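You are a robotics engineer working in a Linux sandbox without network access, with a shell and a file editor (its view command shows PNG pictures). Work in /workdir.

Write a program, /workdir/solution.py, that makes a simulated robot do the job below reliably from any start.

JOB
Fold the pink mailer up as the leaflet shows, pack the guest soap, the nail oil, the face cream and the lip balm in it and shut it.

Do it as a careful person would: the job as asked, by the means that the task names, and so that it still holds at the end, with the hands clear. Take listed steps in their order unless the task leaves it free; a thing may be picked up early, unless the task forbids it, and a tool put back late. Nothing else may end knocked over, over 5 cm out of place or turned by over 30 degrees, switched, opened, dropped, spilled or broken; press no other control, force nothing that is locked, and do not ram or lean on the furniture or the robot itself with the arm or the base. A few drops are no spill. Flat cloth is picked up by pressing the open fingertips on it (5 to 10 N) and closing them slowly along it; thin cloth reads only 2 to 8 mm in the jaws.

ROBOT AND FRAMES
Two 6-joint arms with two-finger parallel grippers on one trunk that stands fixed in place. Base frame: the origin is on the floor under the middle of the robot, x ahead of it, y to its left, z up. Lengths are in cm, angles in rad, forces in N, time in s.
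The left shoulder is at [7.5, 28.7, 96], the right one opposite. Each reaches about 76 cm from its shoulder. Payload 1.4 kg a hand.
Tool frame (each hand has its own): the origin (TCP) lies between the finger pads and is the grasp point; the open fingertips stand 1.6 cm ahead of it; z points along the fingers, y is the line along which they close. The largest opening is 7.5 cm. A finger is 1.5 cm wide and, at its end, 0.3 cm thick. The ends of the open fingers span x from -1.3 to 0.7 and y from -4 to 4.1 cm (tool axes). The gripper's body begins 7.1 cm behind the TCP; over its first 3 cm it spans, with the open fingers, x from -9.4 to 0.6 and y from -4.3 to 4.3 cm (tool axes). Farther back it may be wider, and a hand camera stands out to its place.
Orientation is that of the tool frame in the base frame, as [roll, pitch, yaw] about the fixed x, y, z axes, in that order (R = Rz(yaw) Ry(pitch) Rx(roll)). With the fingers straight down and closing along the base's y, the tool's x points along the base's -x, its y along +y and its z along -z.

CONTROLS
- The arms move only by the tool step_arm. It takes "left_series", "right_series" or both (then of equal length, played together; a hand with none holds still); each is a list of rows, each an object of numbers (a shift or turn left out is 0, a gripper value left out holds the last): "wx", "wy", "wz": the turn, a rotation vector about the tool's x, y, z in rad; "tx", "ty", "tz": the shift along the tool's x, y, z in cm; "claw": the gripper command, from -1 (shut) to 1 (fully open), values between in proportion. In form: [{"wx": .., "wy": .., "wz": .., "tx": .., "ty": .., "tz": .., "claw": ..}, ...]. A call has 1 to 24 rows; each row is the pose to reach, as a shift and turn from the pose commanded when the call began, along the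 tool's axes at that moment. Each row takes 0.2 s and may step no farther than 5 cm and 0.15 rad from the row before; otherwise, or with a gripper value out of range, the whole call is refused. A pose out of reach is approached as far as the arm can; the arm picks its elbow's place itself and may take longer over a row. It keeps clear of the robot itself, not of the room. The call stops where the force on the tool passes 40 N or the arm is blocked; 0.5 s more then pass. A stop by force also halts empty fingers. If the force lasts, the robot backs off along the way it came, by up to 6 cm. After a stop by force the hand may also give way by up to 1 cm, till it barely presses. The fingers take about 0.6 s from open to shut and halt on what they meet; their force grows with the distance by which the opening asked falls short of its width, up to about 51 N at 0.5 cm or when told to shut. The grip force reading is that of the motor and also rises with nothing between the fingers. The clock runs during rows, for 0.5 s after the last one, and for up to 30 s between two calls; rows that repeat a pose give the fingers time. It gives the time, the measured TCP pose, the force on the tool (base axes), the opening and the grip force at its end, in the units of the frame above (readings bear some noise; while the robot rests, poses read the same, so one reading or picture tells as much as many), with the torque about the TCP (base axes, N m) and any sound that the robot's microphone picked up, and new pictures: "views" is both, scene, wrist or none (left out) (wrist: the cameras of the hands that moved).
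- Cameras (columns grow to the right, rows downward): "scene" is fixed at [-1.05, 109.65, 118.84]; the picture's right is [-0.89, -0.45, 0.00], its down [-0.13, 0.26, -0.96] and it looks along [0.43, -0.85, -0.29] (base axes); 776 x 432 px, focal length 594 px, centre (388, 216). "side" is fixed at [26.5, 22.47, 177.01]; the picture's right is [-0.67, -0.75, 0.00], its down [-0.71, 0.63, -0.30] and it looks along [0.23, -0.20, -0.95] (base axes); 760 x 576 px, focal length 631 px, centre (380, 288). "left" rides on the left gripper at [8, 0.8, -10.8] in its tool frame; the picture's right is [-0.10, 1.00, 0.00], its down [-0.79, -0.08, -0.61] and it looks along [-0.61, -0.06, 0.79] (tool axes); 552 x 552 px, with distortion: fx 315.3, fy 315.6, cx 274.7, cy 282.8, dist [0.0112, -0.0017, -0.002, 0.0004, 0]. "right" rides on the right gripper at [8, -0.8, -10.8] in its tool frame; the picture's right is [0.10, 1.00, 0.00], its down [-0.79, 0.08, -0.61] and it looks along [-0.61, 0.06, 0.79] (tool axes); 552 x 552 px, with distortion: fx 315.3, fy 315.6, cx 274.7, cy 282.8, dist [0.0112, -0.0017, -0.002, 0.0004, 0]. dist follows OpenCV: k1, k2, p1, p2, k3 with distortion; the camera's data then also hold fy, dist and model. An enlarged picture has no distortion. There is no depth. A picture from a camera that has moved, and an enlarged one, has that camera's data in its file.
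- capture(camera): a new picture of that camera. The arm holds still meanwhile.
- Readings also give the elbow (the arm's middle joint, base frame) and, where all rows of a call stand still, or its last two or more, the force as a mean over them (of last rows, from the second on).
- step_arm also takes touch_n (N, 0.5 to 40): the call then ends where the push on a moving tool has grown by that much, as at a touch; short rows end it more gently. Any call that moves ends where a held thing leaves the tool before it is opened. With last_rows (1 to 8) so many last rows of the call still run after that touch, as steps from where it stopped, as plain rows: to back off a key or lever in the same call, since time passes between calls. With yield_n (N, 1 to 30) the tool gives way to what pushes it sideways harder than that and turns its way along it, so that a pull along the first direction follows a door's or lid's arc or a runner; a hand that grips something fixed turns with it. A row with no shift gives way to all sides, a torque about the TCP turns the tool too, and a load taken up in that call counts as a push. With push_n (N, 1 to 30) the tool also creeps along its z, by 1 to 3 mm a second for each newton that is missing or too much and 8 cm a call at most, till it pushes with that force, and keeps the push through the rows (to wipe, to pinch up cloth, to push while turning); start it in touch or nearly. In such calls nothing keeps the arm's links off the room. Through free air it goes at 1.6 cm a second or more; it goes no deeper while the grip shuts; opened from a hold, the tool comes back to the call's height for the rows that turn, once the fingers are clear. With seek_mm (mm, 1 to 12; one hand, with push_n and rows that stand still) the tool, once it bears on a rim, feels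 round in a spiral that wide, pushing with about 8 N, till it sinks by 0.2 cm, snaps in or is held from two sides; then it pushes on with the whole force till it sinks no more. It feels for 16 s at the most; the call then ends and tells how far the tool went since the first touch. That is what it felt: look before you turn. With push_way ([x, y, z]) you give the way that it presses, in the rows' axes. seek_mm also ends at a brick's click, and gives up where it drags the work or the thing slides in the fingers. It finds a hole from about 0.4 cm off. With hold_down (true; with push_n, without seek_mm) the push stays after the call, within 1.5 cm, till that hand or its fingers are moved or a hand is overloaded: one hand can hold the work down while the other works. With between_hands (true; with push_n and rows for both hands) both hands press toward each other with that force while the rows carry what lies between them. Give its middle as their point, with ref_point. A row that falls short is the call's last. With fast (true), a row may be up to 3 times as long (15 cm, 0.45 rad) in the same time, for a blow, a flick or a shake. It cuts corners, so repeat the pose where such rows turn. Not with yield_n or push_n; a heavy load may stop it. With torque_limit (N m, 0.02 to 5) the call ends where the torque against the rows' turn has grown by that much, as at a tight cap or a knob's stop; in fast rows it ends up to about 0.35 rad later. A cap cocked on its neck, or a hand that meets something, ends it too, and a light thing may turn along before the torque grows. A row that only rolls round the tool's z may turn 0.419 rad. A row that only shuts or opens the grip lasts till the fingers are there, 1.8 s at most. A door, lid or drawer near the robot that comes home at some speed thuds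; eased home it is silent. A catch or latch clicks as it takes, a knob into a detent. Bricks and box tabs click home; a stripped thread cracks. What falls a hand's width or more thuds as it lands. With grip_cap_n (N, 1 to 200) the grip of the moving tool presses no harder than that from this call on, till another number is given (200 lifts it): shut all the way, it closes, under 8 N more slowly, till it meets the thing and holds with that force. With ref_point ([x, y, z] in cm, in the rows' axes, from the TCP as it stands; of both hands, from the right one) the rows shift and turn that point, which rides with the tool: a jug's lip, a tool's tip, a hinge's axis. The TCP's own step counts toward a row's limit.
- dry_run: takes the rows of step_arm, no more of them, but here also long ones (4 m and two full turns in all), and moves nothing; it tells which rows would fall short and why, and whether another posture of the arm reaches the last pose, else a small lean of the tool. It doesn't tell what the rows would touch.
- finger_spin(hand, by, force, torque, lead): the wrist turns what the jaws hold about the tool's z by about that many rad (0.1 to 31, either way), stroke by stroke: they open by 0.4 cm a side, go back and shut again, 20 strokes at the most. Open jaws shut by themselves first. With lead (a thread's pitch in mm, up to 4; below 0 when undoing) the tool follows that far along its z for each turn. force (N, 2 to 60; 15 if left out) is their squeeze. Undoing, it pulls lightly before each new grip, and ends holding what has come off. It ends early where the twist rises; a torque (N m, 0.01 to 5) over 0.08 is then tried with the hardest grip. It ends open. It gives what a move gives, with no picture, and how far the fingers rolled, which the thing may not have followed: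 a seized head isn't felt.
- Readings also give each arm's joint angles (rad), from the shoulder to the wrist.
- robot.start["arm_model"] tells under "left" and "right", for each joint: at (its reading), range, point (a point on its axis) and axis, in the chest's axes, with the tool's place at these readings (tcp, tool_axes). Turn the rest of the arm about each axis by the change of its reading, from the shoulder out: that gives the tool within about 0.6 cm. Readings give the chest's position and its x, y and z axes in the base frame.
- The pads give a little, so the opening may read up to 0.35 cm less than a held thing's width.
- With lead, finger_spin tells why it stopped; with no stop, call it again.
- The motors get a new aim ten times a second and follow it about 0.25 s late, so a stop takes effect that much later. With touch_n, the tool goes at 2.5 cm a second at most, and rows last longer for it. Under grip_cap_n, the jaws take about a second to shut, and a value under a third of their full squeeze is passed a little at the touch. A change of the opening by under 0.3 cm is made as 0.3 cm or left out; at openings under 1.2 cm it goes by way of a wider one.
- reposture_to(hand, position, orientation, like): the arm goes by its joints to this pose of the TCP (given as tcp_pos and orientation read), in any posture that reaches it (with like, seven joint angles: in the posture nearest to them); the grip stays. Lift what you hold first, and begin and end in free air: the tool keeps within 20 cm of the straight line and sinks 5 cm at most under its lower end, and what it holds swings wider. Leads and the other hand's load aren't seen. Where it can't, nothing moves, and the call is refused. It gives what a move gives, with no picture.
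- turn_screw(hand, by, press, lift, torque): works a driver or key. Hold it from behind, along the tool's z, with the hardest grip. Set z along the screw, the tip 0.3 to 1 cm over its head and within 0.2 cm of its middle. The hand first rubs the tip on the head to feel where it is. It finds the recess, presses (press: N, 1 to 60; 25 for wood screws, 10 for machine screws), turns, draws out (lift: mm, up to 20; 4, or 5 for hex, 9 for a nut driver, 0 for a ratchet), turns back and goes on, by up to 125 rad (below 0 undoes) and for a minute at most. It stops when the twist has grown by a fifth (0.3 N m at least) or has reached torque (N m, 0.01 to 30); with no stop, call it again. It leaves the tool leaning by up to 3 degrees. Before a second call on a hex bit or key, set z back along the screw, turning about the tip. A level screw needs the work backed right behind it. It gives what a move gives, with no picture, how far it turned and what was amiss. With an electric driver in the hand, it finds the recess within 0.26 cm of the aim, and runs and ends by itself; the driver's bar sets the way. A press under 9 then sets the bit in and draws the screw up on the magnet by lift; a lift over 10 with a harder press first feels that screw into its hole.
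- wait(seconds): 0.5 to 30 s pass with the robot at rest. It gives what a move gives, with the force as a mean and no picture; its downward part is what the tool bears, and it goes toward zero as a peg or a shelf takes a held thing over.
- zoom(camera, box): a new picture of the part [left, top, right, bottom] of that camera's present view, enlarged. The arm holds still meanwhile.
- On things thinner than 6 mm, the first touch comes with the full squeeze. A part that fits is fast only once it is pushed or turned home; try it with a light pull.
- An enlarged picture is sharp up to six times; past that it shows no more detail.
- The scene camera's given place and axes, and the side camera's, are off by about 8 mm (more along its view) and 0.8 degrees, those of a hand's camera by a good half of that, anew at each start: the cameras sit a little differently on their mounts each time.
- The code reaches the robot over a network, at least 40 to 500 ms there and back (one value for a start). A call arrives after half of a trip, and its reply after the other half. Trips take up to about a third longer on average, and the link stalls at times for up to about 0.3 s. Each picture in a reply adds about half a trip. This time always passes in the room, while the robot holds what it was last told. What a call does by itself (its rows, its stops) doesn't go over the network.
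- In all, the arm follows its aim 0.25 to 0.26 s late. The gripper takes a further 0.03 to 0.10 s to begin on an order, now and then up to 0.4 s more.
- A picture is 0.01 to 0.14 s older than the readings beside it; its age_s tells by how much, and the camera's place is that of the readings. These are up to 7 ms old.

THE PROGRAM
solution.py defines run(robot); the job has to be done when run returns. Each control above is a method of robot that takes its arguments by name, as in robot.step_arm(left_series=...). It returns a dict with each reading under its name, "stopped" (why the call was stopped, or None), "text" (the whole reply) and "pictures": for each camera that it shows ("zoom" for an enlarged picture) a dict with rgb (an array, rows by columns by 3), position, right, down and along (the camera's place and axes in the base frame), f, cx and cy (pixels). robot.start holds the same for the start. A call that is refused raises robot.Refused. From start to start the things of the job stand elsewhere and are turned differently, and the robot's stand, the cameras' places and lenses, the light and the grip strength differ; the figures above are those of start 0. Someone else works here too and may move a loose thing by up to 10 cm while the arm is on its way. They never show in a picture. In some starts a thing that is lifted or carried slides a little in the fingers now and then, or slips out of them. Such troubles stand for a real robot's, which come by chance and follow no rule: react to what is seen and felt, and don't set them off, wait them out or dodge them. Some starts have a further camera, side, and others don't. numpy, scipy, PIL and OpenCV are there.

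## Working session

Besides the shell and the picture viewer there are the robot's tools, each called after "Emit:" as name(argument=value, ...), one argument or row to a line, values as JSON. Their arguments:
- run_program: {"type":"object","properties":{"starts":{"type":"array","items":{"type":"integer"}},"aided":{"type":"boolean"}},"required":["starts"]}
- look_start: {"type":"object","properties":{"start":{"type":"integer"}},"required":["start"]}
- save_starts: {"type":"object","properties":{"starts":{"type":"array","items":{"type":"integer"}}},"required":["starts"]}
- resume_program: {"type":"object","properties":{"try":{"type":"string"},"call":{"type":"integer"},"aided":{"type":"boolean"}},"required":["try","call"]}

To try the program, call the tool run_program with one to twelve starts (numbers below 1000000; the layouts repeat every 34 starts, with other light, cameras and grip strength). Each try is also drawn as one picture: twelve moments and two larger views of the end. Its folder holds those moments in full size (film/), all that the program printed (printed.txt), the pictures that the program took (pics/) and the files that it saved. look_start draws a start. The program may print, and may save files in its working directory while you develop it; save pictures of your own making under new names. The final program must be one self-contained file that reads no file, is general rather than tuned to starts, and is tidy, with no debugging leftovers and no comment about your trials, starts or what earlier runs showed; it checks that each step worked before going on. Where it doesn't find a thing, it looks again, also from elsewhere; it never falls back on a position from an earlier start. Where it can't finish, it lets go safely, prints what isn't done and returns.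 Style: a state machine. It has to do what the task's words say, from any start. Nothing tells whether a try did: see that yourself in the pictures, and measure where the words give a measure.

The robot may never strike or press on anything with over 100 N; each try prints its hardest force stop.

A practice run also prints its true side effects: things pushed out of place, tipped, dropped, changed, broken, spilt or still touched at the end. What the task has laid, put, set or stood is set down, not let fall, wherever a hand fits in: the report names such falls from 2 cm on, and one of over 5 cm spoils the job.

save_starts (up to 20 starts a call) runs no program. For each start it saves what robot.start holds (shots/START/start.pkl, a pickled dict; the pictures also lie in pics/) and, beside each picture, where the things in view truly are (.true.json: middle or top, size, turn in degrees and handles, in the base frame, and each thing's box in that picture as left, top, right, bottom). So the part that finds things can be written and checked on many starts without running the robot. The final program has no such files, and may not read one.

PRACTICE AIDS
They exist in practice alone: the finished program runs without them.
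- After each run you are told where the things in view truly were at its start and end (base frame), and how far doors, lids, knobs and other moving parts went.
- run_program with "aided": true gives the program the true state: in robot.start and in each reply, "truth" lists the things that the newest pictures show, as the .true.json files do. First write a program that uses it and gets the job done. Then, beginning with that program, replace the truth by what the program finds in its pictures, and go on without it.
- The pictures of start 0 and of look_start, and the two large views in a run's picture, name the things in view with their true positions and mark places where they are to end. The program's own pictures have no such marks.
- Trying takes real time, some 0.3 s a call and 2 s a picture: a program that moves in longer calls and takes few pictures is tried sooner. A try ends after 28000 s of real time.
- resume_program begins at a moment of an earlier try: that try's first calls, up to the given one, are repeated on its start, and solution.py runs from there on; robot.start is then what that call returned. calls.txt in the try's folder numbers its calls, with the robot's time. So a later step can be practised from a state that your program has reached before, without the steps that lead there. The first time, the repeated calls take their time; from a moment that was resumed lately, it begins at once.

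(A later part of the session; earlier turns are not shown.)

```bash
cd /workdir && cat src/d_room.py src/e_rig.py src/h_bench.py dev/dbg.py
```

```text
# ---------------------------------------------------------------- keeping clear

def _hand_balls():
    """Balls that cover a hand: x, y, z and radius in the tool frame, and the finger (-1, 0, 1) that carries each."""
    finger = ((0.15, 0.15, (0.45, -0.45)), (1.0, 0.25, (0.35, -1.1)), (2.0, 0.35, (0.25, -0.75, -1.75)),
              (3.0, 0.52, (0.1, -1.1, -2.3)), (4.0, 0.75, (-0.15, -1.5, -2.95)), (5.5, 1.1, (-0.5, -2.5, -4.5)),
              (7.0, 1.4, (-0.8, -3.2, -5.6, -8.0)))
    balls = [(x, side * radius, TIP - back, radius, side) for back, radius, xs in finger for x in xs for side in (-1, 1)]
    balls += [(x, y, -8.3, 1.5, 0) for x in (-1, -4.4, -7.8) for y in (-2.9, 0, 2.9)]
    balls += [(-4.4, 0, -12, 3.0, 0), (-4.4, 0, -16.6, 3.3, 0), (8.7, 0, -11.7, 1.7, 0), (5.5, 0, -11.5, 1.0, 0),
              (2.5, 0, -11.5, 1.0, 0)]
    return np.array(balls)


HAND_BALLS = _hand_balls()
WRIST_BALLS = np.array([(6.4, 0, -7.5, 3.9), (6, 0, -2.5, 2.8)])
FOREARM_BALLS = np.array([(24.5, 0, 6, 5), (19, 0, 6, 4), (14, 0, 5.5, 4.5), (9, 0, 5, 5.5), (4, 0, 3, 6), (0, 0, 0, 6.5)])
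UPPER_BALLS = np.array([(0, 0, 0, 6), (0, 0, 7, 5), (0, 0, 13, 4.5), (0, 0, 19, 4.5)])
BALL_RADII = np.r_[HAND_BALLS[:, 3], WRIST_BALLS[:, 3], FOREARM_BALLS[:, 3], UPPER_BALLS[:, 3]]
BEHIND_TIP = np.r_[TIP - HAND_BALLS[:, 2], [30] * (len(WRIST_BALLS) + len(FOREARM_BALLS)), [60] * len(UPPER_BALLS)]


def hand_balls(pose, opening):
    return apply(pose, HAND_BALLS[:, :3] + np.asarray(opening, float)[..., None, None] / 2 * HAND_BALLS[:, 4:] * EY)


def arm_balls(model, q, opening):
    """The middles of the balls that cover an arm."""
    links = model.links(q)
    return np.concatenate([hand_balls(links[5], opening), apply(links[3], WRIST_BALLS[:, :3]),
                           apply(links[2], FOREARM_BALLS[:, :3]), apply(links[1], UPPER_BALLS[:, :3])], -2)


def gap_between(balls, others):
    """For each posture of one arm, its smallest gap to the other arm in any of its postures."""
    others = others.reshape(-1, 3)
    distance = (cdist(balls.reshape(-1, 3), others) - np.resize(BALL_RADII, len(others))).min(1)
    return (distance.reshape(balls.shape[:-1]) - BALL_RADII).min(-1)


def grid_cells(points):
    cell = np.clip(np.round(np.nan_to_num(points[..., :2]) - GRID[0, 0, :2]), 0, np.array(GRID.shape[:2]) - 1).astype(int)
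    return cell[..., 0], cell[..., 1]


class Room:
    """What stands on and around the table, as heights over its grid."""

    def __init__(self):
        self.free = np.zeros(GRID.shape[:2], bool)
        self.set_heights(np.where(GRID[..., 0] > 64, 30.0, 3.5))

    def set_heights(self, heights):
        self.heights = np.where(GRID[..., 0] < 15, 16.0, heights).astype(np.float32)
        self.near = np.array([cv2.dilate(self.heights, disc(radius)) for radius in range(1, 9)])

    def gaps(self, balls):
        """How far each ball is above what lies under it."""
        under = self.near[(np.ceil(BALL_RADII).astype(int), *grid_cells(balls))]
        return np.where(BEHIND_TIP > 30, np.inf, balls[..., 2] - BALL_RADII - TABLE - under)

    def conflicts(self, mailer, places, margin=2, overhang=4.0):
        """For each place, how many points of the mailer would meet something there or lack the table's support."""
        points = apply(on_table(places) @ inv(mailer.pose), mailer.points()[::5])
        base = apply(on_table(places), OUTLINES[0])
        meets = points[..., 2] < TABLE + 1.2 * self.near[(margin - 1, *grid_cells(points))] - 1
        return meets.sum(-1) + 20 * (self.depth[grid_cells(base)] < -overhang).sum(-1)

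    def survey(self, views, mailer):
        """Maps the bare table, its front edge and the board from views of the flat blank and its surroundings."""
        blank = panel_at(apply(inv(mailer.pose), GRID)) != 255
        beside = grown(blank, 2) & ~blank
        table, wood = np.zeros((2, *blank.shape))
        for view in views:
            red, blue, light = tints(view.rgb)
            even = ndimage.gaussian_gradient_magnitude(np.log(light), 1.2) < 0.018
            patches, count = ndimage.label(opened((np.abs(red) < 0.09) & (np.abs(blue) < 0.11) & even & ~view.hidden, 2))
            pixels = view.project(GRID)[0]
            patches = ndimage.map_coordinates(patches, [pixels[..., 1], pixels[..., 0]], order=0)
            table += (patches > 0) & (np.bincount(patches[beside], minlength=count + 1) > 8)[patches]
            wood += view.from_above(view.wood)
        rows = np.flatnonzero((table > 0).any(0))
        ys, nearest = GRID[0, rows, 1], GRID[(table[:, rows] > 0).argmax(0), 0, 0]
        slopes, starts = np.meshgrid(np.arange(-0.35, 0.35, 0.005), np.arange(12, 45, 0.25))
        behind = nearest - starts[..., None] - slopes[..., None] * ys
        best = ((np.abs(behind) < 0.7).sum(-1) - (behind < -1).sum(-1)).argmax()
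        self.depth = GRID[..., 0] - starts.flat[best] - slopes.flat[best] * GRID[..., 1] + 1.0
        self.free = ~grown(~grown((table > 0) | blank, 2), 2) & (self.depth > 0)
        self.free |= grown(self.free, 4) & (self.depth >= 0) & (self.depth < 5) & ~grown(opened((wood > 0.5) & (self.depth > 3), 2), 2)
        low = self.free | (self.depth < 28) | grown(ndimage.binary_fill_holes(grown(opened(wood > 0.5, 1), 1)), 3)
        heights = np.minimum(3.5 + 2 * ndimage.distance_transform_edt(~low), 30)
        self.set_heights(np.where(self.depth < 0, -5, np.where(self.free, 0, heights)))


# ---------------------------------------------------------------- moving

class Arm:
    """One arm's model and what it was last told."""

    def __init__(self, hand, start):
        self.hand = hand
        self.read(start)
        picture = start['pictures'][hand]
        camera = shift(*picture['position'])
        camera[:3, :3] = Rotation.from_matrix(np.array([picture[k] for k in ('right', 'down', 'along')]).T).as_matrix()
        self.model = ArmModel(hand, inv(tool_pose(hand, self.q)) @ camera)
        self.balance = WhiteBalance()
        self.lags = [np.array([0.25, 0.84, 0.49, 0.55, 0.46, 0.44]) * DEG]
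        self.opening = self.jaws
        self.forget_aim()

    def read(self, reply):
        pose = shift(*reply[f'{self.hand}_tcp_pos'])
        pose[:3, :3] = Rotation.from_euler('xyz', reply[f'{self.hand}_orientation']).as_matrix()
        self.q = joint_angles(self.hand, pose)
        if np.isnan(self.q).any():
            self.q = np.delete(reply[f'{self.hand}_joint angles'], 2)
        self.jaws = reply[f'{self.hand}_opening']

    def forget_aim(self):
        self.aim, self.told, self.way, self.adrift = self.q, self.q, np.zeros(6), True

    @property
    def pose(self):
        return self.model.tool(self.q, self.way)

    @property
    def aimed_pose(self):
        return self.model.tool(self.aim)

    def balls(self):
        return arm_balls(self.model, self.q, self.jaws)

    def orders(self, path):
        """The angles to ask for along a path: each joint is led by as much as its friction holds it back."""
        lead = np.median(self.lags, 0) - self.model.errors[ArmModel.BACKLASH]
        orders = []
        for q in path:
            self.way = np.where(np.abs(q - self.aim) > 2e-4, np.sign(q - self.aim), self.way)
            self.aim = q
            orders.append(np.clip(q + lead * self.way, JOINT_LOW + 0.01, JOINT_HIGH - 0.01))
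        return np.array(orders)


def strides(poses):
    """The shift and the turn from each pose to the next."""
    six = as_six(inv(poses[:-1]) @ poses[1:])
    return np.linalg.norm(six[:, :3], axis=1), np.linalg.norm(six[:, 3:], axis=1)


def subdivided(rows, counts):
    """The rows after the first, with each step cut into so many equal ones."""
    return np.concatenate([np.linspace(a, b, int(n) + 1)[1:] for a, b, n in zip(rows[:-1], rows[1:], counts)])


class Rig:
    """Moves the arms along true poses and takes views."""

    def __init__(self, robot):
        self.robot = robot
        self.arms = {hand: Arm(hand, robot.start) for hand in SIDE}
        self.room = Room()
        self.random = np.random.default_rng(0)
        self.reply = robot.start

    def note(self, reply):
        self.reply = reply
        for arm in self.arms.values():
            arm.read(reply)

    def view(self, hand, picture=None):
        arm = self.arms[hand]
        picture = picture or self.robot.capture(camera=hand)['pictures'][hand]
        balls = np.r_[np.c_[arm.balls(), BALL_RADII + 0.35][BEHIND_TIP < 10],
                      np.c_[self.arms[OTHER[hand]].balls(), BALL_RADII + 0.5]]
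        return View(picture, arm.balance, hand, arm.q, arm.way, arm.model.camera(arm.q, arm.way), balls)

    def wait(self, seconds):
        self.note(self.robot.wait(seconds=float(seconds)))

    def play(self, paths):
        """Runs paths of rows (six joint angles and the opening), one for each hand that moves."""
        length = max(len(path) for path in paths.values())
        orders, counts = {}, np.ones(length)
        for hand, path in paths.items():
            arm = self.arms[hand]
            path = np.asarray(path)[np.minimum(np.arange(length), len(path) - 1)]
            if joint_room(path[:, :6]).min() < -0.03:
                raise Trouble(f'the {hand} arm cannot reach')
            orders[hand] = np.r_[[[*arm.told, arm.opening]], np.c_[arm.orders(path[:, :6]), path[:, 6]]]
            far, turned = strides(tool_pose(hand, orders[hand][:, :6]))
            counts = np.maximum(counts, np.ceil(np.maximum(far / 4.6, turned / 0.14)))
        orders = {hand: subdivided(rows, counts) for hand, rows in orders.items()}
        for first in range(0, int(counts.sum()), 24):
            series = {}
            for hand, rows in orders.items():
                arm, rows = self.arms[hand], rows[first:first + 24]
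                steps = as_six(inv(tool_pose(hand, arm.told)) @ tool_pose(hand, rows[:, :6]))
                claws = np.clip(2 * rows[:, 6] / WIDE - 1, -1, 1)
                series[f'{hand}_series'] = [dict(zip(('tx', 'ty', 'tz', 'wx', 'wy', 'wz', 'claw'), map(float, row)))
                                            for row in np.c_[steps, claws]]
                arm.told, arm.opening = rows[-1, :6], rows[-1, 6]
            self.note(self.robot.step_arm(**series))
            if self.reply['stopped']:
                for hand in orders:
                    self.arms[hand].forget_aim()
                raise Trouble(f'a move was stopped: {self.reply["stopped"]}')
            for hand in orders:
                self.arms[hand].adrift |= f'{hand} hand out of reach' in self.reply['text']

    def clearance(self, hand, q, opening, mailer=None):
        """For each posture, the smallest gap to the room, the other arm and the card."""
        balls = arm_balls(self.arms[hand].model, q, opening)
        gap = np.minimum(self.room.gaps(balls).min(-1), gap_between(balls, self.arms[OTHER[hand]].balls()) - 1.5)
        if mailer is not None:
            gap = np.minimum(gap, (mailer.distance(balls) - BALL_RADII).min(-1))
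        return gap

    def route(self, hand, goal, opening, mailer=None, margin=1.5):
        """A path of joint angles through free air to the goal."""
        arm = self.arms[hand]
        ends = np.array([arm.aim, goal])
        end_poses, end_gaps = arm.model.tool(ends), self.clearance(hand, ends, opening, mailer)
        best, shortest = None, np.inf
        for attempt in range(1500):
            stops = ends
            if attempt:
                size = min(0.3 + attempt / 60, 1.6)
                moves = size * (self.random.normal(0, 6, (2, 3)) + [-5, 3 * SIDE[hand], 8])
                vias = arm.model.joints(shift(*moves.T) @ end_poses)
                vias = vias + self.random.uniform(0, 0.4) * (vias[::-1] - vias) * self.random.integers(0, 2, (2, 1))
                if np.isnan(vias).any():
                    continue
                stops = np.r_[ends[:1], np.clip(vias, JOINT_LOW + 0.06, JOINT_HIGH - 0.06), ends[1:]]
            fine = np.r_[stops[:1], subdivided(stops, [12] * (len(stops) - 1))]
            far, turned = strides(tool_pose(hand, fine))
            time = np.r_[0, np.cumsum(np.maximum(far / 3.0, turned / 0.11) + 1e-6)]
            if time[-1] < shortest:
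                ticks = np.linspace(0, time[-1], 2 * int(np.ceil(time[-1])) + 1)
                path = np.array([np.interp(ticks, time, column) for column in fine.T]).T
                needed = np.minimum(margin, np.minimum(end_gaps[0] + 0.3 * ticks, end_gaps[1] + 0.3 * ticks[::-1]) - 0.3)
                if (self.clearance(hand, path, opening, mailer) >= needed).all():
                    best, shortest, found_at = path[2::2], time[-1], attempt if best is None else found_at
            if best is not None and (attempt == 0 or attempt > found_at + 25):
                return best
        if best is None:
            raise Trouble(f'the {hand} arm finds no free way')
        return best

    def travel(self, hand, goal, opening=None, mailer=None, margin=1.5):
        opening = self.arms[hand].opening if opening is None else opening
        path = self.route(hand, goal, opening, mailer, margin)
        path = np.r_[path, path[-1:]]
        self.play({hand: np.c_[path, np.full(len(path), opening)]})
        self.anchor(hand)

    def anchor(self, hand):
        """Rows count from the pose last commanded; after one fell short, that pose is set anew."""
        arm = self.arms[hand]
        if arm.adrift:
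            pose = tool_pose(hand, arm.told)
            with contextlib.suppress(self.robot.Refused):
                self.note(self.robot.reposture_to(
                    hand=hand, position=pose[:3, 3].tolist(), like=np.insert(arm.told, 2, 0).tolist(),
                    orientation=Rotation.from_matrix(pose[:3, :3]).as_euler('xyz').tolist()))
                arm.adrift = False

    def viewpoints(self, hand, target, distances, mailer=None, margin=4.0, count=1500):
        """Free postures from which the hand's camera sees the target over the fingers."""
        model = self.arms[hand].model
        bearing = np.arctan2(target[1] - 30 * SIDE[hand], target[0] - 6)
        pitch, lean, roll = self.random.uniform([-60, -40, -100], [25, 40, 100], (count, 3)).T * DEG
        tools = turn(EZ, bearing) @ turn(EY, pitch) @ turn(EX, lean) @ turn(EZ, roll) @ DOWN
        sight = self.random.uniform(*distances, (count, 1)) * unit(np.array([0, -0.25, 1]))
        aimed = apply(tools @ model.camera_mount, sight[:, None])[:, 0]
        q = model.joints(shift(*(target - aimed).T) @ tools)
        q = q[ease(q) > 0.1]
        return q[self.clearance(hand, q, WIDE, mailer) > margin]


# ---------------------------------------------------------------- working on the mailer

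PARKED = {'left': np.array([-0.7, -0.25, 1.7, 1.3, np.pi / 2, 0]), 'right': np.array([-0.2, -0.25, 1.7, 1.3, np.pi / 2, 0])}


class Bench:
    """Carries out strokes on the mailer and keeps track of it."""

    def __init__(self, rig):
        self.rig = rig
        self.mailer = None
        self.holder = None

    def follow(self, hand, poses, openings, forces=(0, 0, 0)):
        q = self.rig.arms[hand].model.joints(poses)
        self.rig.play({hand: np.c_[q + yielding(hand, q, forces), np.broadcast_to(openings, len(q))]})

    def approach(self, hand, poses, openings):
        """Brings a hand to the first of these poses, with the other hand out of the way of them all."""
        arm, other = self.rig.arms[hand], self.rig.arms[OTHER[hand]]
        q = arm.model.joints(poses)
        if self.holder == hand:
            self.let_go()
        if self.holder is None and gap_between(arm_balls(arm.model, q, openings), other.balls()).min() < 6:
            self.rig.travel(other.hand, PARKED[other.hand], mailer=self.mailer)
        self.rig.travel(hand, q[0], np.ravel(openings)[0], self.mailer)

    def hold(self, hand, key):
        poses = shift(z=np.r_[3.0, 2.0, 1.0, steps(1.0, -HOLD_DEPTH, 0.6)]) @ self.mailer.pose @ key_poses(key)
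        self.approach(hand, poses, key[7])
        self.holder = hand
        self.follow(hand, poses[1:], key[7])

    def let_go(self):
        if self.holder is not None:
            arm, self.holder = self.rig.arms[self.holder], None
            self.follow(arm.hand, shift(z=steps(0, HOLD_DEPTH + 3, 1.0)) @ arm.aimed_pose, arm.opening)

    def make(self, stroke, plan):
        keys = stroke.rows(plan.way)
        poses = self.mailer.pose @ key_poses(keys, stroke.finger)
        self.let_go()
        if plan.hold is not None:
            self.hold(OTHER[plan.hand], plan.hold)
        self.approach(plan.hand, poses, keys[:, 7])
        self.follow(plan.hand, poses[1:], keys[1:, 7])
        self.mailer = stroke.shapes[-1].changed(place=self.mailer.place)

    def slide_paths(self, goal):
        """Series of places over which the mailer gets to a goal without meeting anything."""
        room, start = self.rig.room, self.mailer.place
        allowed = room.conflicts(self.mailer, start)
        for attempt in range(200):
            stops = start + np.r_[0, np.sort(self.rig.random.random(2)), 1][:, None] * (goal - start)
            stops[1:3] += self.rig.random.normal([-5, 3, 0], [4, 6, 0.1], (2, 3)) * min(attempt / 30, 1)
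            size = np.linalg.norm(np.diff(stops, axis=0) * [1, 1, 20], axis=1)
            path = subdivided(stops, np.ceil(size / 1.5))
            if (room.conflicts(self.mailer, path) <= (allowed + 2) * (np.arange(len(path)) < 3)).all():
                yield path

    def carry(self, goals):
        """Takes the mailer by its front wall to the first of the goals that can be reached, else part of the way."""
        self.let_go()
        stroke = pinching_front(self.mailer, self.rig.random)
        ways = np.flatnonzero(stroke.gaps > 0)
        grips = key_poses(stroke.keys[ways])
        for share, goal in itertools.product((1.0, 0.55), goals[:6]):
            for path in itertools.islice(self.slide_paths(goal), 3):
                path = path[:int(np.ceil(share * len(path)))]
                places = shift(z=0.4) @ on_table(np.r_[[self.mailer.place], path])
                poses = np.concatenate([places[0] @ grips[:, :1], places[::3] @ grips[:, -1:], places[-1] @ grips[:, :1]], 1)
                choices = []
                for hand, arm in self.rig.arms.items():
                    q = arm.model.joints(poses)
                    gaps = self.rig.room.gaps(arm_balls(arm.model, q, 0)).min((1, 2))
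                    smooth = 1.5 - np.abs(np.diff(q, axis=1)).max((1, 2))
                    scores = worth([ease(q).min(1) / 0.2, gaps / 1.5, smooth]) - stroke.costs[ways]
                    choices.append((scores.max(), hand, ways[scores.argmax()]))
                score, hand, way = max(choices)
                if np.isfinite(score):
                    keys = stroke.rows(way)
                    taking, leaving = key_poses(keys), keys[::-1]
                    poses = np.r_[self.mailer.pose @ taking, places @ taking[-1], on_table(path[-1]) @ key_poses(leaving)]
                    openings = np.r_[keys[:, 7], np.zeros(len(places)), leaving[:, 7]]
                    self.approach(hand, poses, openings)
                    self.follow(hand, poses[1:], openings[1:])
                    self.mailer = self.mailer.changed(place=path[-1])
                    return
        raise Trouble('the mailer cannot be carried to a better place')

    def perform(self, design, *details):
        """Makes a stroke, after moving the mailer if the hands cannot work well where it is."""
        for least in (-0.9, -1.2, -1.6, -np.inf, -np.inf):
            stroke = design(self.mailer, self.rig.random, *details)
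            planner = Planner(self.rig, stroke)
            plan = planner.plan(self.mailer.place)
            if plan is None or plan.score < least:
                goals = [other.place for other in planner.other_places() if plan is None or other.score > plan.score + 0.4]
                if goals:
                    self.carry(goals)
                    self.look()
                    continue
            if plan is not None:
                return self.make(stroke, plan)
        raise Trouble('the hands cannot get at the mailer')

import pickle
np.set_printoptions(precision=2, suppress=True, linewidth=200)
def log(*a):
    if log.echo: print(*a)
    else:
        with open('log.txt','a') as f: print(*a,file=f)
log.echo=False
class Spy:
    """counts calls, keeps truth"""
    def __init__(s, robot): s.r=robot; s.start=robot.start; s.n=0; s.truth=robot.start.get('truth'); s.Refused=robot.Refused; s.t=0
    def __getattr__(s, k):
        f=getattr(s.r,k)
        def g(**kw):
            s.n+=1; r=f(**kw)
            if r.get('pictures'): s.truth=r.get('truth')
            s.t=r.get('time_s',s.t)
            for l in r['text'].split('\n'):
                if any(w in l.lower() for w in ('sound','heard','click','thud','short')): log('   [call',s.n,']',l[:200])
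            return r
        return g
_view=Rig.view
def _saving_view(self, hand, picture=None):
    picture = picture or self.robot.capture(camera=hand)['pictures'][hand]
    v=_view(self,hand,picture); p=dict(picture); p['rgb']=cv2.imencode('.jpg',p['rgb'],[cv2.IMWRITE_JPEG_QUALITY,97,cv2.IMWRITE_JPEG_SAMPLING_FACTOR,cv2.IMWRITE_JPEG_SAMPLING_FACTOR_444])[1]
    if not getattr(self.robot,'twin',0) == 1:
        pickle.dump(dict(pic=p,hand=hand,q=v.q,way=v.way,pose=v.pose,own=self.arms[hand].balls(),other=self.arms[OTHER[hand]].balls(),counts=self.arms[hand].balance.counts,truth=self.robot.truth,jaws=self.arms[hand].jaws),open(f'view{self.robot.n:03d}{hand[0]}.pkl','wb'))
    return v
Rig.view=_saving_view
Spy.twin=0
def true_place(truth):
    T={t['name']:t for t in truth or []}
    if 'pink mailer' not in T: return None
    m=T['pink mailer']; A=[];B=[]
    for n,p in (('front wall',(-5.68,0)),('back wall',(5.68,0)),('right outer wall',(0,-9.33)),('left outer wall',(0,9.33))):
        if 'pink mailer '+n in T: A.append(complex(*p)); B.append(complex(*T['pink mailer '+n]['pivot'][:2]))
    if len(A)<2: return np.array([*m['centre'][:2],wrap((m['yaw']+90)*DEG)])
    A=np.array(A+[0]);B=np.array(B+[complex(*m['centre'][:2])]); yaw=np.angle(((B-B.mean())*np.conj(A-A.mean())).sum()); c=B.mean()-A.mean()*np.exp(1j*yaw)
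    return np.array([c.real,c.imag,yaw])
TN={'front wall':'front','back wall':'back','lid':'lid','tuck flap':'tuck'}
for _s in SIDE: TN.update({f'{_s} front ear':f'{_s} front ear',f'{_s} back ear':f'{_s} back ear',f'{_s} outer wall':f'{_s} outer',f'{_s} wall top':f'{_s} top',f'{_s} inner wall':f'{_s} inner',f'{_s} lid wing':f'{_s} wing'})
def true_angles(truth): return {TN[t['name'][12:]]:t['now'] for t in truth or [] if 'now' in t and t['name'][12:] in TN}
def brief(d): return ' '.join(f"{''.join(w[0] for w in k.split()) if ' ' in k else k}={v:.0f}" for k,v in d.items() if abs(v)>=1)
def pp(p): return 'None' if p is None else f'({p[0]:.2f} {p[1]:.2f} {p[2]/DEG:.1f})'
def zoom(robot, cam, P, size):
    if not hasattr(zoom,'c'): zoom.c={}
    if cam not in zoom.c: zoom.c[cam]=robot.start['pictures'].get(cam) or robot.capture(camera=cam)['pictures'][cam]
    c=zoom.c[cam]; Q=np.array([c['right'],c['down'],c['along']])@(np.array(P)-c['position'])
    x,y=c['f']*Q[0]/Q[2]+c['cx'],c['f']*Q[1]/Q[2]+c['cy']; H,W=c['rgb'].shape[:2]
    w=c['f']*size/Q[2]/2; hh=w*H/W; x=min(max(x,w),W-w); y=min(max(y,hh),H-hh)
    return robot.zoom(camera=cam,box=[int(x-w),int(y-hh),int(x+w),int(y+hh)])
def hzoom(rig,h,P,size):
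    a=rig.arms[h]; c=rig.robot.start['pictures'].get(h) or dict(f=315,cx=276,cy=276); Q=apply(inv(a.model.camera(a.q,a.way)),np.array([P]))[0]
    x,y=c['f']*Q[0]/Q[2]+c['cx'],c['f']*Q[1]/Q[2]+c['cy']; w=c['f']*size/Q[2]/2; x,y=np.clip([x,y],w,552-w)
    return rig.robot.zoom(camera=h,box=[int(x-w),int(y-w),int(x+w),int(y+w)])
```

View /workdir/start0/pics/000_scene.png

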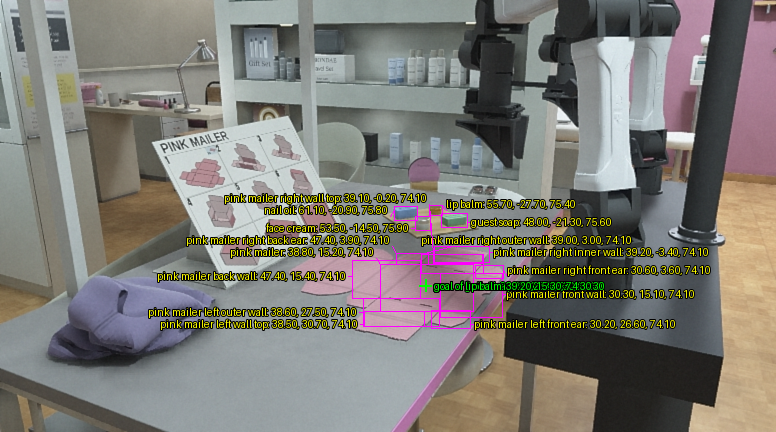

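View /workdir/start0/pics/000_side.png

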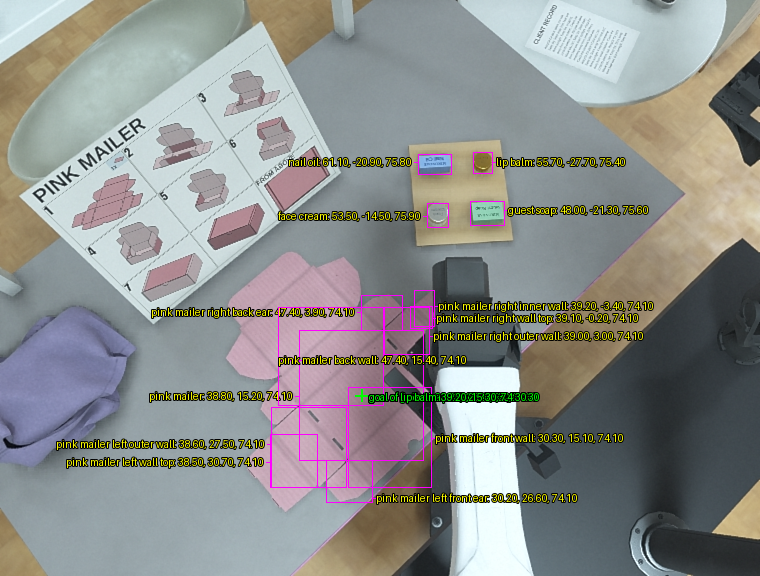

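```bash
cd /workdir && cat src/f_strokes.py src/g_plan.py
```

```text
# ---------------------------------------------------------------- strokes

def key_poses(keys, finger=0):
    """The tool poses of keys (u, v, z, heading, lean, pitch, twist, opening).

    A key places the middle between the fingertips, or with finger = 1 the outer and with -1 the inner
    tip. The heading (degrees from v) tells which way is outward, the hand leans that way, pitches in
    the plane of its fingers and twists about its own axis.
    """
    u, v, z, opening = (keys[..., k] for k in (0, 1, 2, 7))
    heading, lean, pitch, twist = (keys[..., k] * DEG for k in range(3, 7))
    return (shift(u, v, z) @ turn(EZ, heading) @ turn(EX, -lean) @ turn(EY, pitch)
            @ shift(0, -finger * opening / 2, TIP) @ turn(EZ, twist) @ DOWN)


def corner_drop(pitch):
    """How much lower than its middle the corner of a pitched fingertip is."""
    return 0.6 * np.abs(np.sin(pitch * DEG))


def card_gaps(mailer, keys, finger=0, behind=1.5, panels=NAMES):
    """How far the hand, but for its fingertips, stays from card and table; gaps near the tips count for more."""
    chosen = BEHIND_TIP[:len(HAND_BALLS)] > behind
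    balls = hand_balls(mailer.pose @ key_poses(keys, finger), keys[..., 7])[..., chosen, :]
    weight = np.maximum(6 / BEHIND_TIP[:len(HAND_BALLS)][chosen], 1)
    distance = np.minimum(mailer.distance(balls, panels), np.where(weight > 1, np.inf, balls[..., 2] - TABLE))
    return ((distance - HAND_BALLS[chosen, 3]) * weight).min(-1)


class Stroke:
    """Many ways for a hand to make one stroke on the mailer, each a series of keys."""

    def __init__(self, mailer, random, finger=0, held=True, count=400):
        self.mailer, self.random, self.finger, self.held, self.count = mailer, random, finger, held, count
        self.hold_area = ((-11, -21), (22, 21))
        self.keys = np.zeros((count, 0, 8))
        self.shapes, self.paces, self.dwells, self.forces = [], [], [], []
        self.gaps, self.costs = np.full(count, 9.0), np.zeros(count)
        self.latest = dict(at=0, heading=0, lean=0, pitch=0, twist=self.either(0, 180), opening=0)

    def between(self, low, high):
        return self.random.uniform(low, high, self.count)

    def either(self, *values):
        return self.random.choice(values, self.count)

    def add(self, shape=(), pace=1.0, dwell=0.0, behind=1.5, force=(0, 0, 0), **changes):
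        """Adds a key that differs from the last by the changes; the creases in shape have moved by then."""
        self.latest.update(changes)
        at, *others = self.latest.values()
        key = np.column_stack([np.broadcast_to(at, (self.count, 3))] + [np.broadcast_to(x, self.count) for x in others])
        self.keys = np.concatenate([self.keys, key[:, None]], 1)
        self.shapes.append((self.shapes or [self.mailer])[-1].changed(shape))
        self.paces.append(pace)
        self.dwells.append(dwell)
        self.forces.append(force)
        clear = self.gaps > 0
        self.gaps[clear] = np.minimum(self.gaps[clear], card_gaps(self.shapes[-1], key[clear], self.finger, behind))

    def rows(self, way):
        """One way's keys, with enough between them for a row each."""
        keys = self.keys[way]
        change = np.abs(np.diff(keys, axis=0))
        size = np.max([np.linalg.norm(change[:, :3], axis=1), change[:, 3:7].max(1) / 6, change[:, 7] / 1.2], 0)
        rows = [keys[:1]]
        for k, count in enumerate(np.maximum(np.ceil(size / self.paces[1:]), 1)):
            rows += [subdivided(keys[k:k + 2], [count]), np.tile(keys[k + 1], (round(self.dwells[k + 1] * 5), 1))]
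        return np.concatenate(rows)


def spot(u, v, z):
    return np.column_stack(np.broadcast_arrays(u, v, z))


def steps(first, last, most):
    """Evenly spaced values after the first, up to the last."""
    return np.linspace(first, last, int(np.ceil(abs(last - first) / most)) + 1)[1:]


def outward_heading(name):
    axis = CREASE_AXIS[NAMES.index(name)]
    return np.arctan2(axis[1], axis[0]) / DEG


def rest_angle(angle, dwell):
    """Where a crease springs back to after it was held at an angle for so long."""
    return (0.66 - 0.12 * np.exp(-dwell / 7)) * (angle - 12)


def prising(mailer, random, name, radius, along, angle):
    """A finger's pad drags a flat panel's edge off the table, goes under it and pushes it to an angle."""
    stroke = Stroke(mailer, random, finger=1, count=200)
    along, pitch = stroke.between(*along) * stroke.either(-1, 1), stroke.between(-50, 50)
    stroke.costs += np.abs(pitch) / 150

    def level(radius, z):
        return mailer.by_crease(name, along, radius, 0) * [1, 1, 0] + spot(0, 0, z + corner_drop(pitch))

    inward = np.cross(CREASE_AXIS[NAMES.index(name)], EZ)
    stroke.add(at=level(radius + 0.7, 3.5), heading=outward_heading(name), lean=12, pitch=pitch, opening=5)
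    if mailer[name] < 12:
        stroke.add(at=level(radius + 0.65, 0.5))
        stroke.add(at=level(radius + 0.6, -0.3), pace=0.4, behind=6)
        stroke.add(at=level(radius - 2.4, -0.3), pace=0.8, behind=6, force=4 * inward)
        stroke.add(at=level(radius - 2.4, 0.5), pace=0.07, behind=6)
        for now in (16, 32, 48):
            edge = radius * np.exp(1j * now * DEG)
            stroke.add({name: now}, at=level(edge.real - 2.2, edge.imag - 0.4 - now / 60), pace=0.4, behind=6)
        stroke.add({name: rest_angle(48, 0)}, at=level(radius + 0.5, edge.imag - 1), behind=6)
    stroke.add(at=level(radius + 0.7, 0.4), behind=6)
    stroke.add(at=level(radius - 1.5, 0.6), behind=6)
    for now in steps(20, angle, 20):
        stroke.add({name: now}, at=mailer.by_crease(name, along, radius - 1.5, now) + spot(0, 0, corner_drop(pitch)),
                   pace=0.7, behind=6)
    return stroke, along, spot(0, 0, corner_drop(pitch))


def raising_front(mailer, random, angle, dwell):
    stroke, along, raised = prising(mailer, random, 'front', 5.75, (2.2, 7), angle)
    stroke.add(dwell=dwell, behind=6)
    for now in steps(angle, rest_angle(angle, dwell) - 15, 25):
        stroke.add({'front': now + 15}, at=mailer.by_crease('front', along, 4.3, now) + raised, behind=6)
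    stroke.add(at=stroke.latest['at'] + 4.5 * EZ, behind=6, pace=1.5)
    return stroke


def raising_back(mailer, random, angle=100, dwell=10):
    """The fingers pinch the tuck and pull lid and back wall up, taut so that the crease between them stays straight."""
    stroke, along, _ = prising(mailer, random, 'tuck', 5.15, (0, 4), 75)
    stroke.hold_area = ((-1.5, -6.5), (HALF_DEPTH, 6.5))

    def on_tuck(now, taut, lean, radius=2.6):
        at = mailer.by_crease('back', along, 16.62 + taut, now, -CARD / 2)
        return dict(shape={'back': now, 'tuck': 90 - lean - now}, lean=lean, behind=4.5,
                    at=at + radius * spot(np.sin(lean * DEG), 0, np.cos(lean * DEG)))

    stroke.add(**on_tuck(0, 0.1, 15))
    stroke.add(opening=0, dwell=0.4, behind=4.5)
    stroke.add(**on_tuck(1, 0.7, 15))
    for now in steps(0, angle, 12):
        stroke.add(**on_tuck(now, 1.0, min(15, 90 - now)), pace=1.5, dwell=dwell * (now == angle))
    for now in steps(angle, rest_angle(angle, dwell), 15):
        stroke.add(**on_tuck(now, 0.3, min(15, 90 - now)), pace=1.5)
    stroke.add(**on_tuck(now - 6, 0, 15), opening=4)
    stroke.add(**on_tuck(now - 6, 0, 15, 8))
    return stroke


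def pushing(mailer, random, name, radius, along, angle, dwell):
    """The tip of the shut fingers pushes a panel to an angle and lets it spring back."""
    stroke = Stroke(mailer, random, count=30000)
    along, start = stroke.between(*along), mailer[name]
    way = np.sign(angle - start)
    rest = max(rest_angle(angle, dwell), start) if way > 0 else start
    first = np.array([stroke.between(-80, 80), stroke.between(-80, 80), stroke.between(-180, 180)])
    change = random.normal(0, abs(angle - start) / 4, first.shape)
    stroke.costs += np.linalg.norm(change, axis=0) / 400

    def touching(now, gap=0.0, drawn=0.0):
        lean, pitch, twist = first + change * (now - start) / (angle - start)
        axes = (turn(EX, -lean * DEG) @ turn(EY, pitch * DEG) @ turn(EZ, twist * DEG))[:, :3, :3]
        middle = mailer.by_crease(name, along, radius, now, -CARD / 2)
        normal = (mailer.by_crease(name, along, radius, now, way - CARD / 2) - middle)[0]
        offset = gap + CARD / 2 + np.abs(normal @ axes) @ [0.6, 0.3, 0]
        return dict(shape={name: now}, at=middle + np.outer(offset, normal) + drawn * axes[..., 2],
                    lean=lean, pitch=pitch, twist=twist, force=-normal * (0.7 if ' ' in name else 2))

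    stroke.add(**touching(start, 1.2, 5))
    stroke.add(**touching(start, 1.2))
    for now in np.r_[start, steps(start, angle, 20)]:
        stroke.add(**touching(now), pace=0.6, dwell=dwell * (now == angle))
    for now in steps(angle, rest, 25):
        stroke.add(**touching(now), pace=0.7)
    stroke.add(**touching(rest, 1.2))
    stroke.add(**touching(rest, 1.2, 5))
    return stroke


def pinching_front(mailer, random):
    """The fingers take the standing front wall from above."""
    stroke = Stroke(mailer, random, held=False, count=80)
    along, pitch = stroke.between(2.2, 6) * stroke.either(-1, 1), stroke.between(-45, 45)
    stroke.costs += np.abs(pitch) / 100 + np.abs(along) / 30
    stroke.add(at=mailer.by_crease('front', along, 8.5, behind=-0.1), heading=90, lean=90 - mailer['front'], pitch=pitch, opening=3.5)
    stroke.add(at=mailer.by_crease('front', along, 3.2, behind=-0.1))
    stroke.add(opening=0, behind=3.5, dwell=0.4)
    return stroke


# ---------------------------------------------------------------- planning

HOLD_DEPTH = 2.6
HOLD_TWIST = 8.0  # N cm that a hold bears for each cm between its fingers


def worth(margins):
    """Rates margins that are scaled so that 1 is plenty; any that is used up rules a choice out."""
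    margins = np.nan_to_num(np.array(np.broadcast_arrays(*margins)), nan=-1.0)
    return np.where(margins.min(0) > 0, -(np.maximum(1 - margins, 0)**2).sum(0), -np.inf)


class Plan:
    """A hand and a way for a stroke, and the key at which the other hand holds the card down."""

    def __init__(self, score, place, hand, way, hold):
        self.score, self.place, self.hand, self.way, self.hold = score, place, hand, way, hold


class Planner:
    """Chooses among the ways of one stroke, wherever the mailer lies."""

    def __init__(self, rig, stroke):
        self.rig, self.stroke = rig, stroke
        merits = worth([stroke.gaps / 1.2]) - stroke.costs
        self.ways = np.argsort(-merits)[:min(np.isfinite(merits).sum(), 3000)]
        self.poses = key_poses(stroke.keys[self.ways], stroke.finger)
        holds = np.zeros((0, 9))
        for _ in range(30):
            if stroke.held and len(holds) < 3000:
                holds = np.r_[holds, self._some_holds()]
        self.holds, self.hold_gaps, self.hold_poses = holds[:, :8], holds[:, 8], key_poses(holds)

    def _some_holds(self):
        """Keys with both fingertips on card that stays flat, each followed by the hand's gap to what moves."""
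        shapes = sorted(self.stroke.shapes, key=lambda shape: -shape.angles.sum())
        flat = ~(MOVES_WITH & (np.abs([shape.angles for shape in shapes]).max(0) > 8 * DEG)).any(1)
        low, high = self.stroke.hold_area
        keys = self.rig.random.uniform([*low, 0, -180, 0, -56, 0, 2, 9], [*high, 0, 180, 0, 30, 0, 7, 9], (20000, 9))
        keys[:, 2] = CARD + corner_drop(keys[:, 5])
        for x, y in itertools.product((-1, 1), (-1j, 1j)):
            corner = keys[:, 0] + 1j * keys[:, 1] + (x + y * (keys[:, 7] / 2 + 0.7)) * np.exp(1j * keys[:, 3] * DEG)
            keys = keys[np.isin(panel_at(np.c_[corner.real, corner.imag]), np.flatnonzero(flat))]
        for shape in shapes[::2] + shapes[-1:]:
            keys[:, 8] = np.minimum(keys[:, 8], card_gaps(shape, keys, panels=np.array(NAMES)[~flat], behind=0.5))
            keys = keys[keys[:, 8] > 0.3]
        return keys

    def _room_gaps(self, balls):
        """Gaps to the room; the fingers may touch the bare table."""
        gaps = self.rig.room.gaps(balls)
        bare = gaps >= balls[..., 2] - BALL_RADII - TABLE - 0.01
        return np.where(bare & (BEHIND_TIP < 6), 9.0, gaps).min(-1)

    def _workers(self, hand, place, most):
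        """The best ways for a hand on its own: their scores, numbers and balls."""
        model, stroke = self.rig.arms[hand].model, self.stroke
        left = np.arange(len(self.ways))
        for key in (0, -1, len(stroke.shapes) // 3, 2 * len(stroke.shapes) // 3):
            left = left[ease(model.joints(on_table(place) @ self.poses[left, key])) > 0.04]
        q = model.joints(on_table(place) @ self.poses[left[:20 * most]])
        room = ease(q).min(1)
        rows = np.flatnonzero((room > 0.03) & (np.abs(np.diff(q, axis=1)).max((1, 2)) < 1.5))
        ways = self.ways[left[rows]]
        balls = arm_balls(model, q[rows], stroke.keys[ways, :, 7])
        scores = worth([room[rows] / 0.2, self._room_gaps(balls).min(1) / 1.5, stroke.gaps[ways] / 1.2]) - stroke.costs[ways]
        return [(scores[k], ways[k], balls[k]) for k in np.argsort(-scores)[:most] if np.isfinite(scores[k])]

    def _holders(self, hand, place, most):
        model = self.rig.arms[hand].model
        poses = on_table(place) @ self.hold_poses
        room = ease(model.joints(shift(z=-HOLD_DEPTH) @ poses), 0.6)
        rows = np.flatnonzero((room > 0.02) & (self.rig.room.depth[grid_cells(poses[:, :3, 3])] > 3))
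        rows = rows[np.argsort(-np.minimum(room[rows], 0.2), kind='stable')[:most]]
        balls = arm_balls(model, model.joints(poses[rows]), self.holds[rows, 7])
        scores = worth([room[rows] / 0.2, self._room_gaps(balls) / 1.5, self.hold_gaps[rows] / 2.0])
        off_base = np.maximum(np.abs(self.holds[rows, :2]) - [HALF_DEPTH, HALF_WIDTH], 0).max(1)
        return scores - off_base / 80, self.holds[rows], balls

    def plan(self, place, effort=12):
        """The best plan with the mailer at a place, or None."""
        best = None
        for hand in SIDE:
            workers = self._workers(hand, place, effort)
            if workers and self.stroke.held:
                hold_scores, holds, hold_balls = self._holders(OTHER[hand], place, 25 * effort)
            for score, way, balls in workers:
                hold = None
                if self.stroke.held:
                    if not len(holds):
                        break
                    levers = self.stroke.keys[way, :, :3] - holds[:, None, :3]
                    strain = np.abs(np.cross(levers, self.stroke.forces)[..., 2]).max(1) / (HOLD_TWIST * holds[:, 7])
                    scores = hold_scores + worth([(gap_between(hold_balls, balls) - 1.5) / 3, (1 - strain) / 0.7])
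                    score, hold = score + scores.max(), holds[scores.argmax()]
                if np.isfinite(score) and (best is None or score > best.score):
                    best = Plan(score, place, hand, way, hold)
        return best

    def other_places(self, wanted=15):
        """Plans with the mailer moved to where there is room for it, the best first."""
        mailer, random = self.stroke.mailer, self.rig.random
        places = random.uniform([26, -4, -130 * DEG], [54, 36, 150 * DEG], (5000, 3))
        places = places[self.rig.room.conflicts(mailer, places, 3, 0.0) == 0]
        costs = (np.abs(places[:, 2] - mailer.place[2]) / 5 + np.abs(places[:, 2] - 40 * DEG) / 8
                 + np.linalg.norm(places[:, :2] - mailer.place[:2], axis=1) / 150
                 + np.linalg.norm(places[:, :2] - [34, 4], axis=1) / 80)
        plans = []
        for k in np.argsort(costs + random.uniform(0, 0.3, len(costs)))[:900]:
            plan = self.plan(places[k], 4)
            if plan is not None:
                plans.append((plan.score - costs[k], plan))
                if sum(plan.score > -0.6 for _, plan in plans) + len(plans) / 5 > wanted:
                    break
        return [plan for _, plan in sorted(plans, key=lambda entry: -entry[0])]
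```

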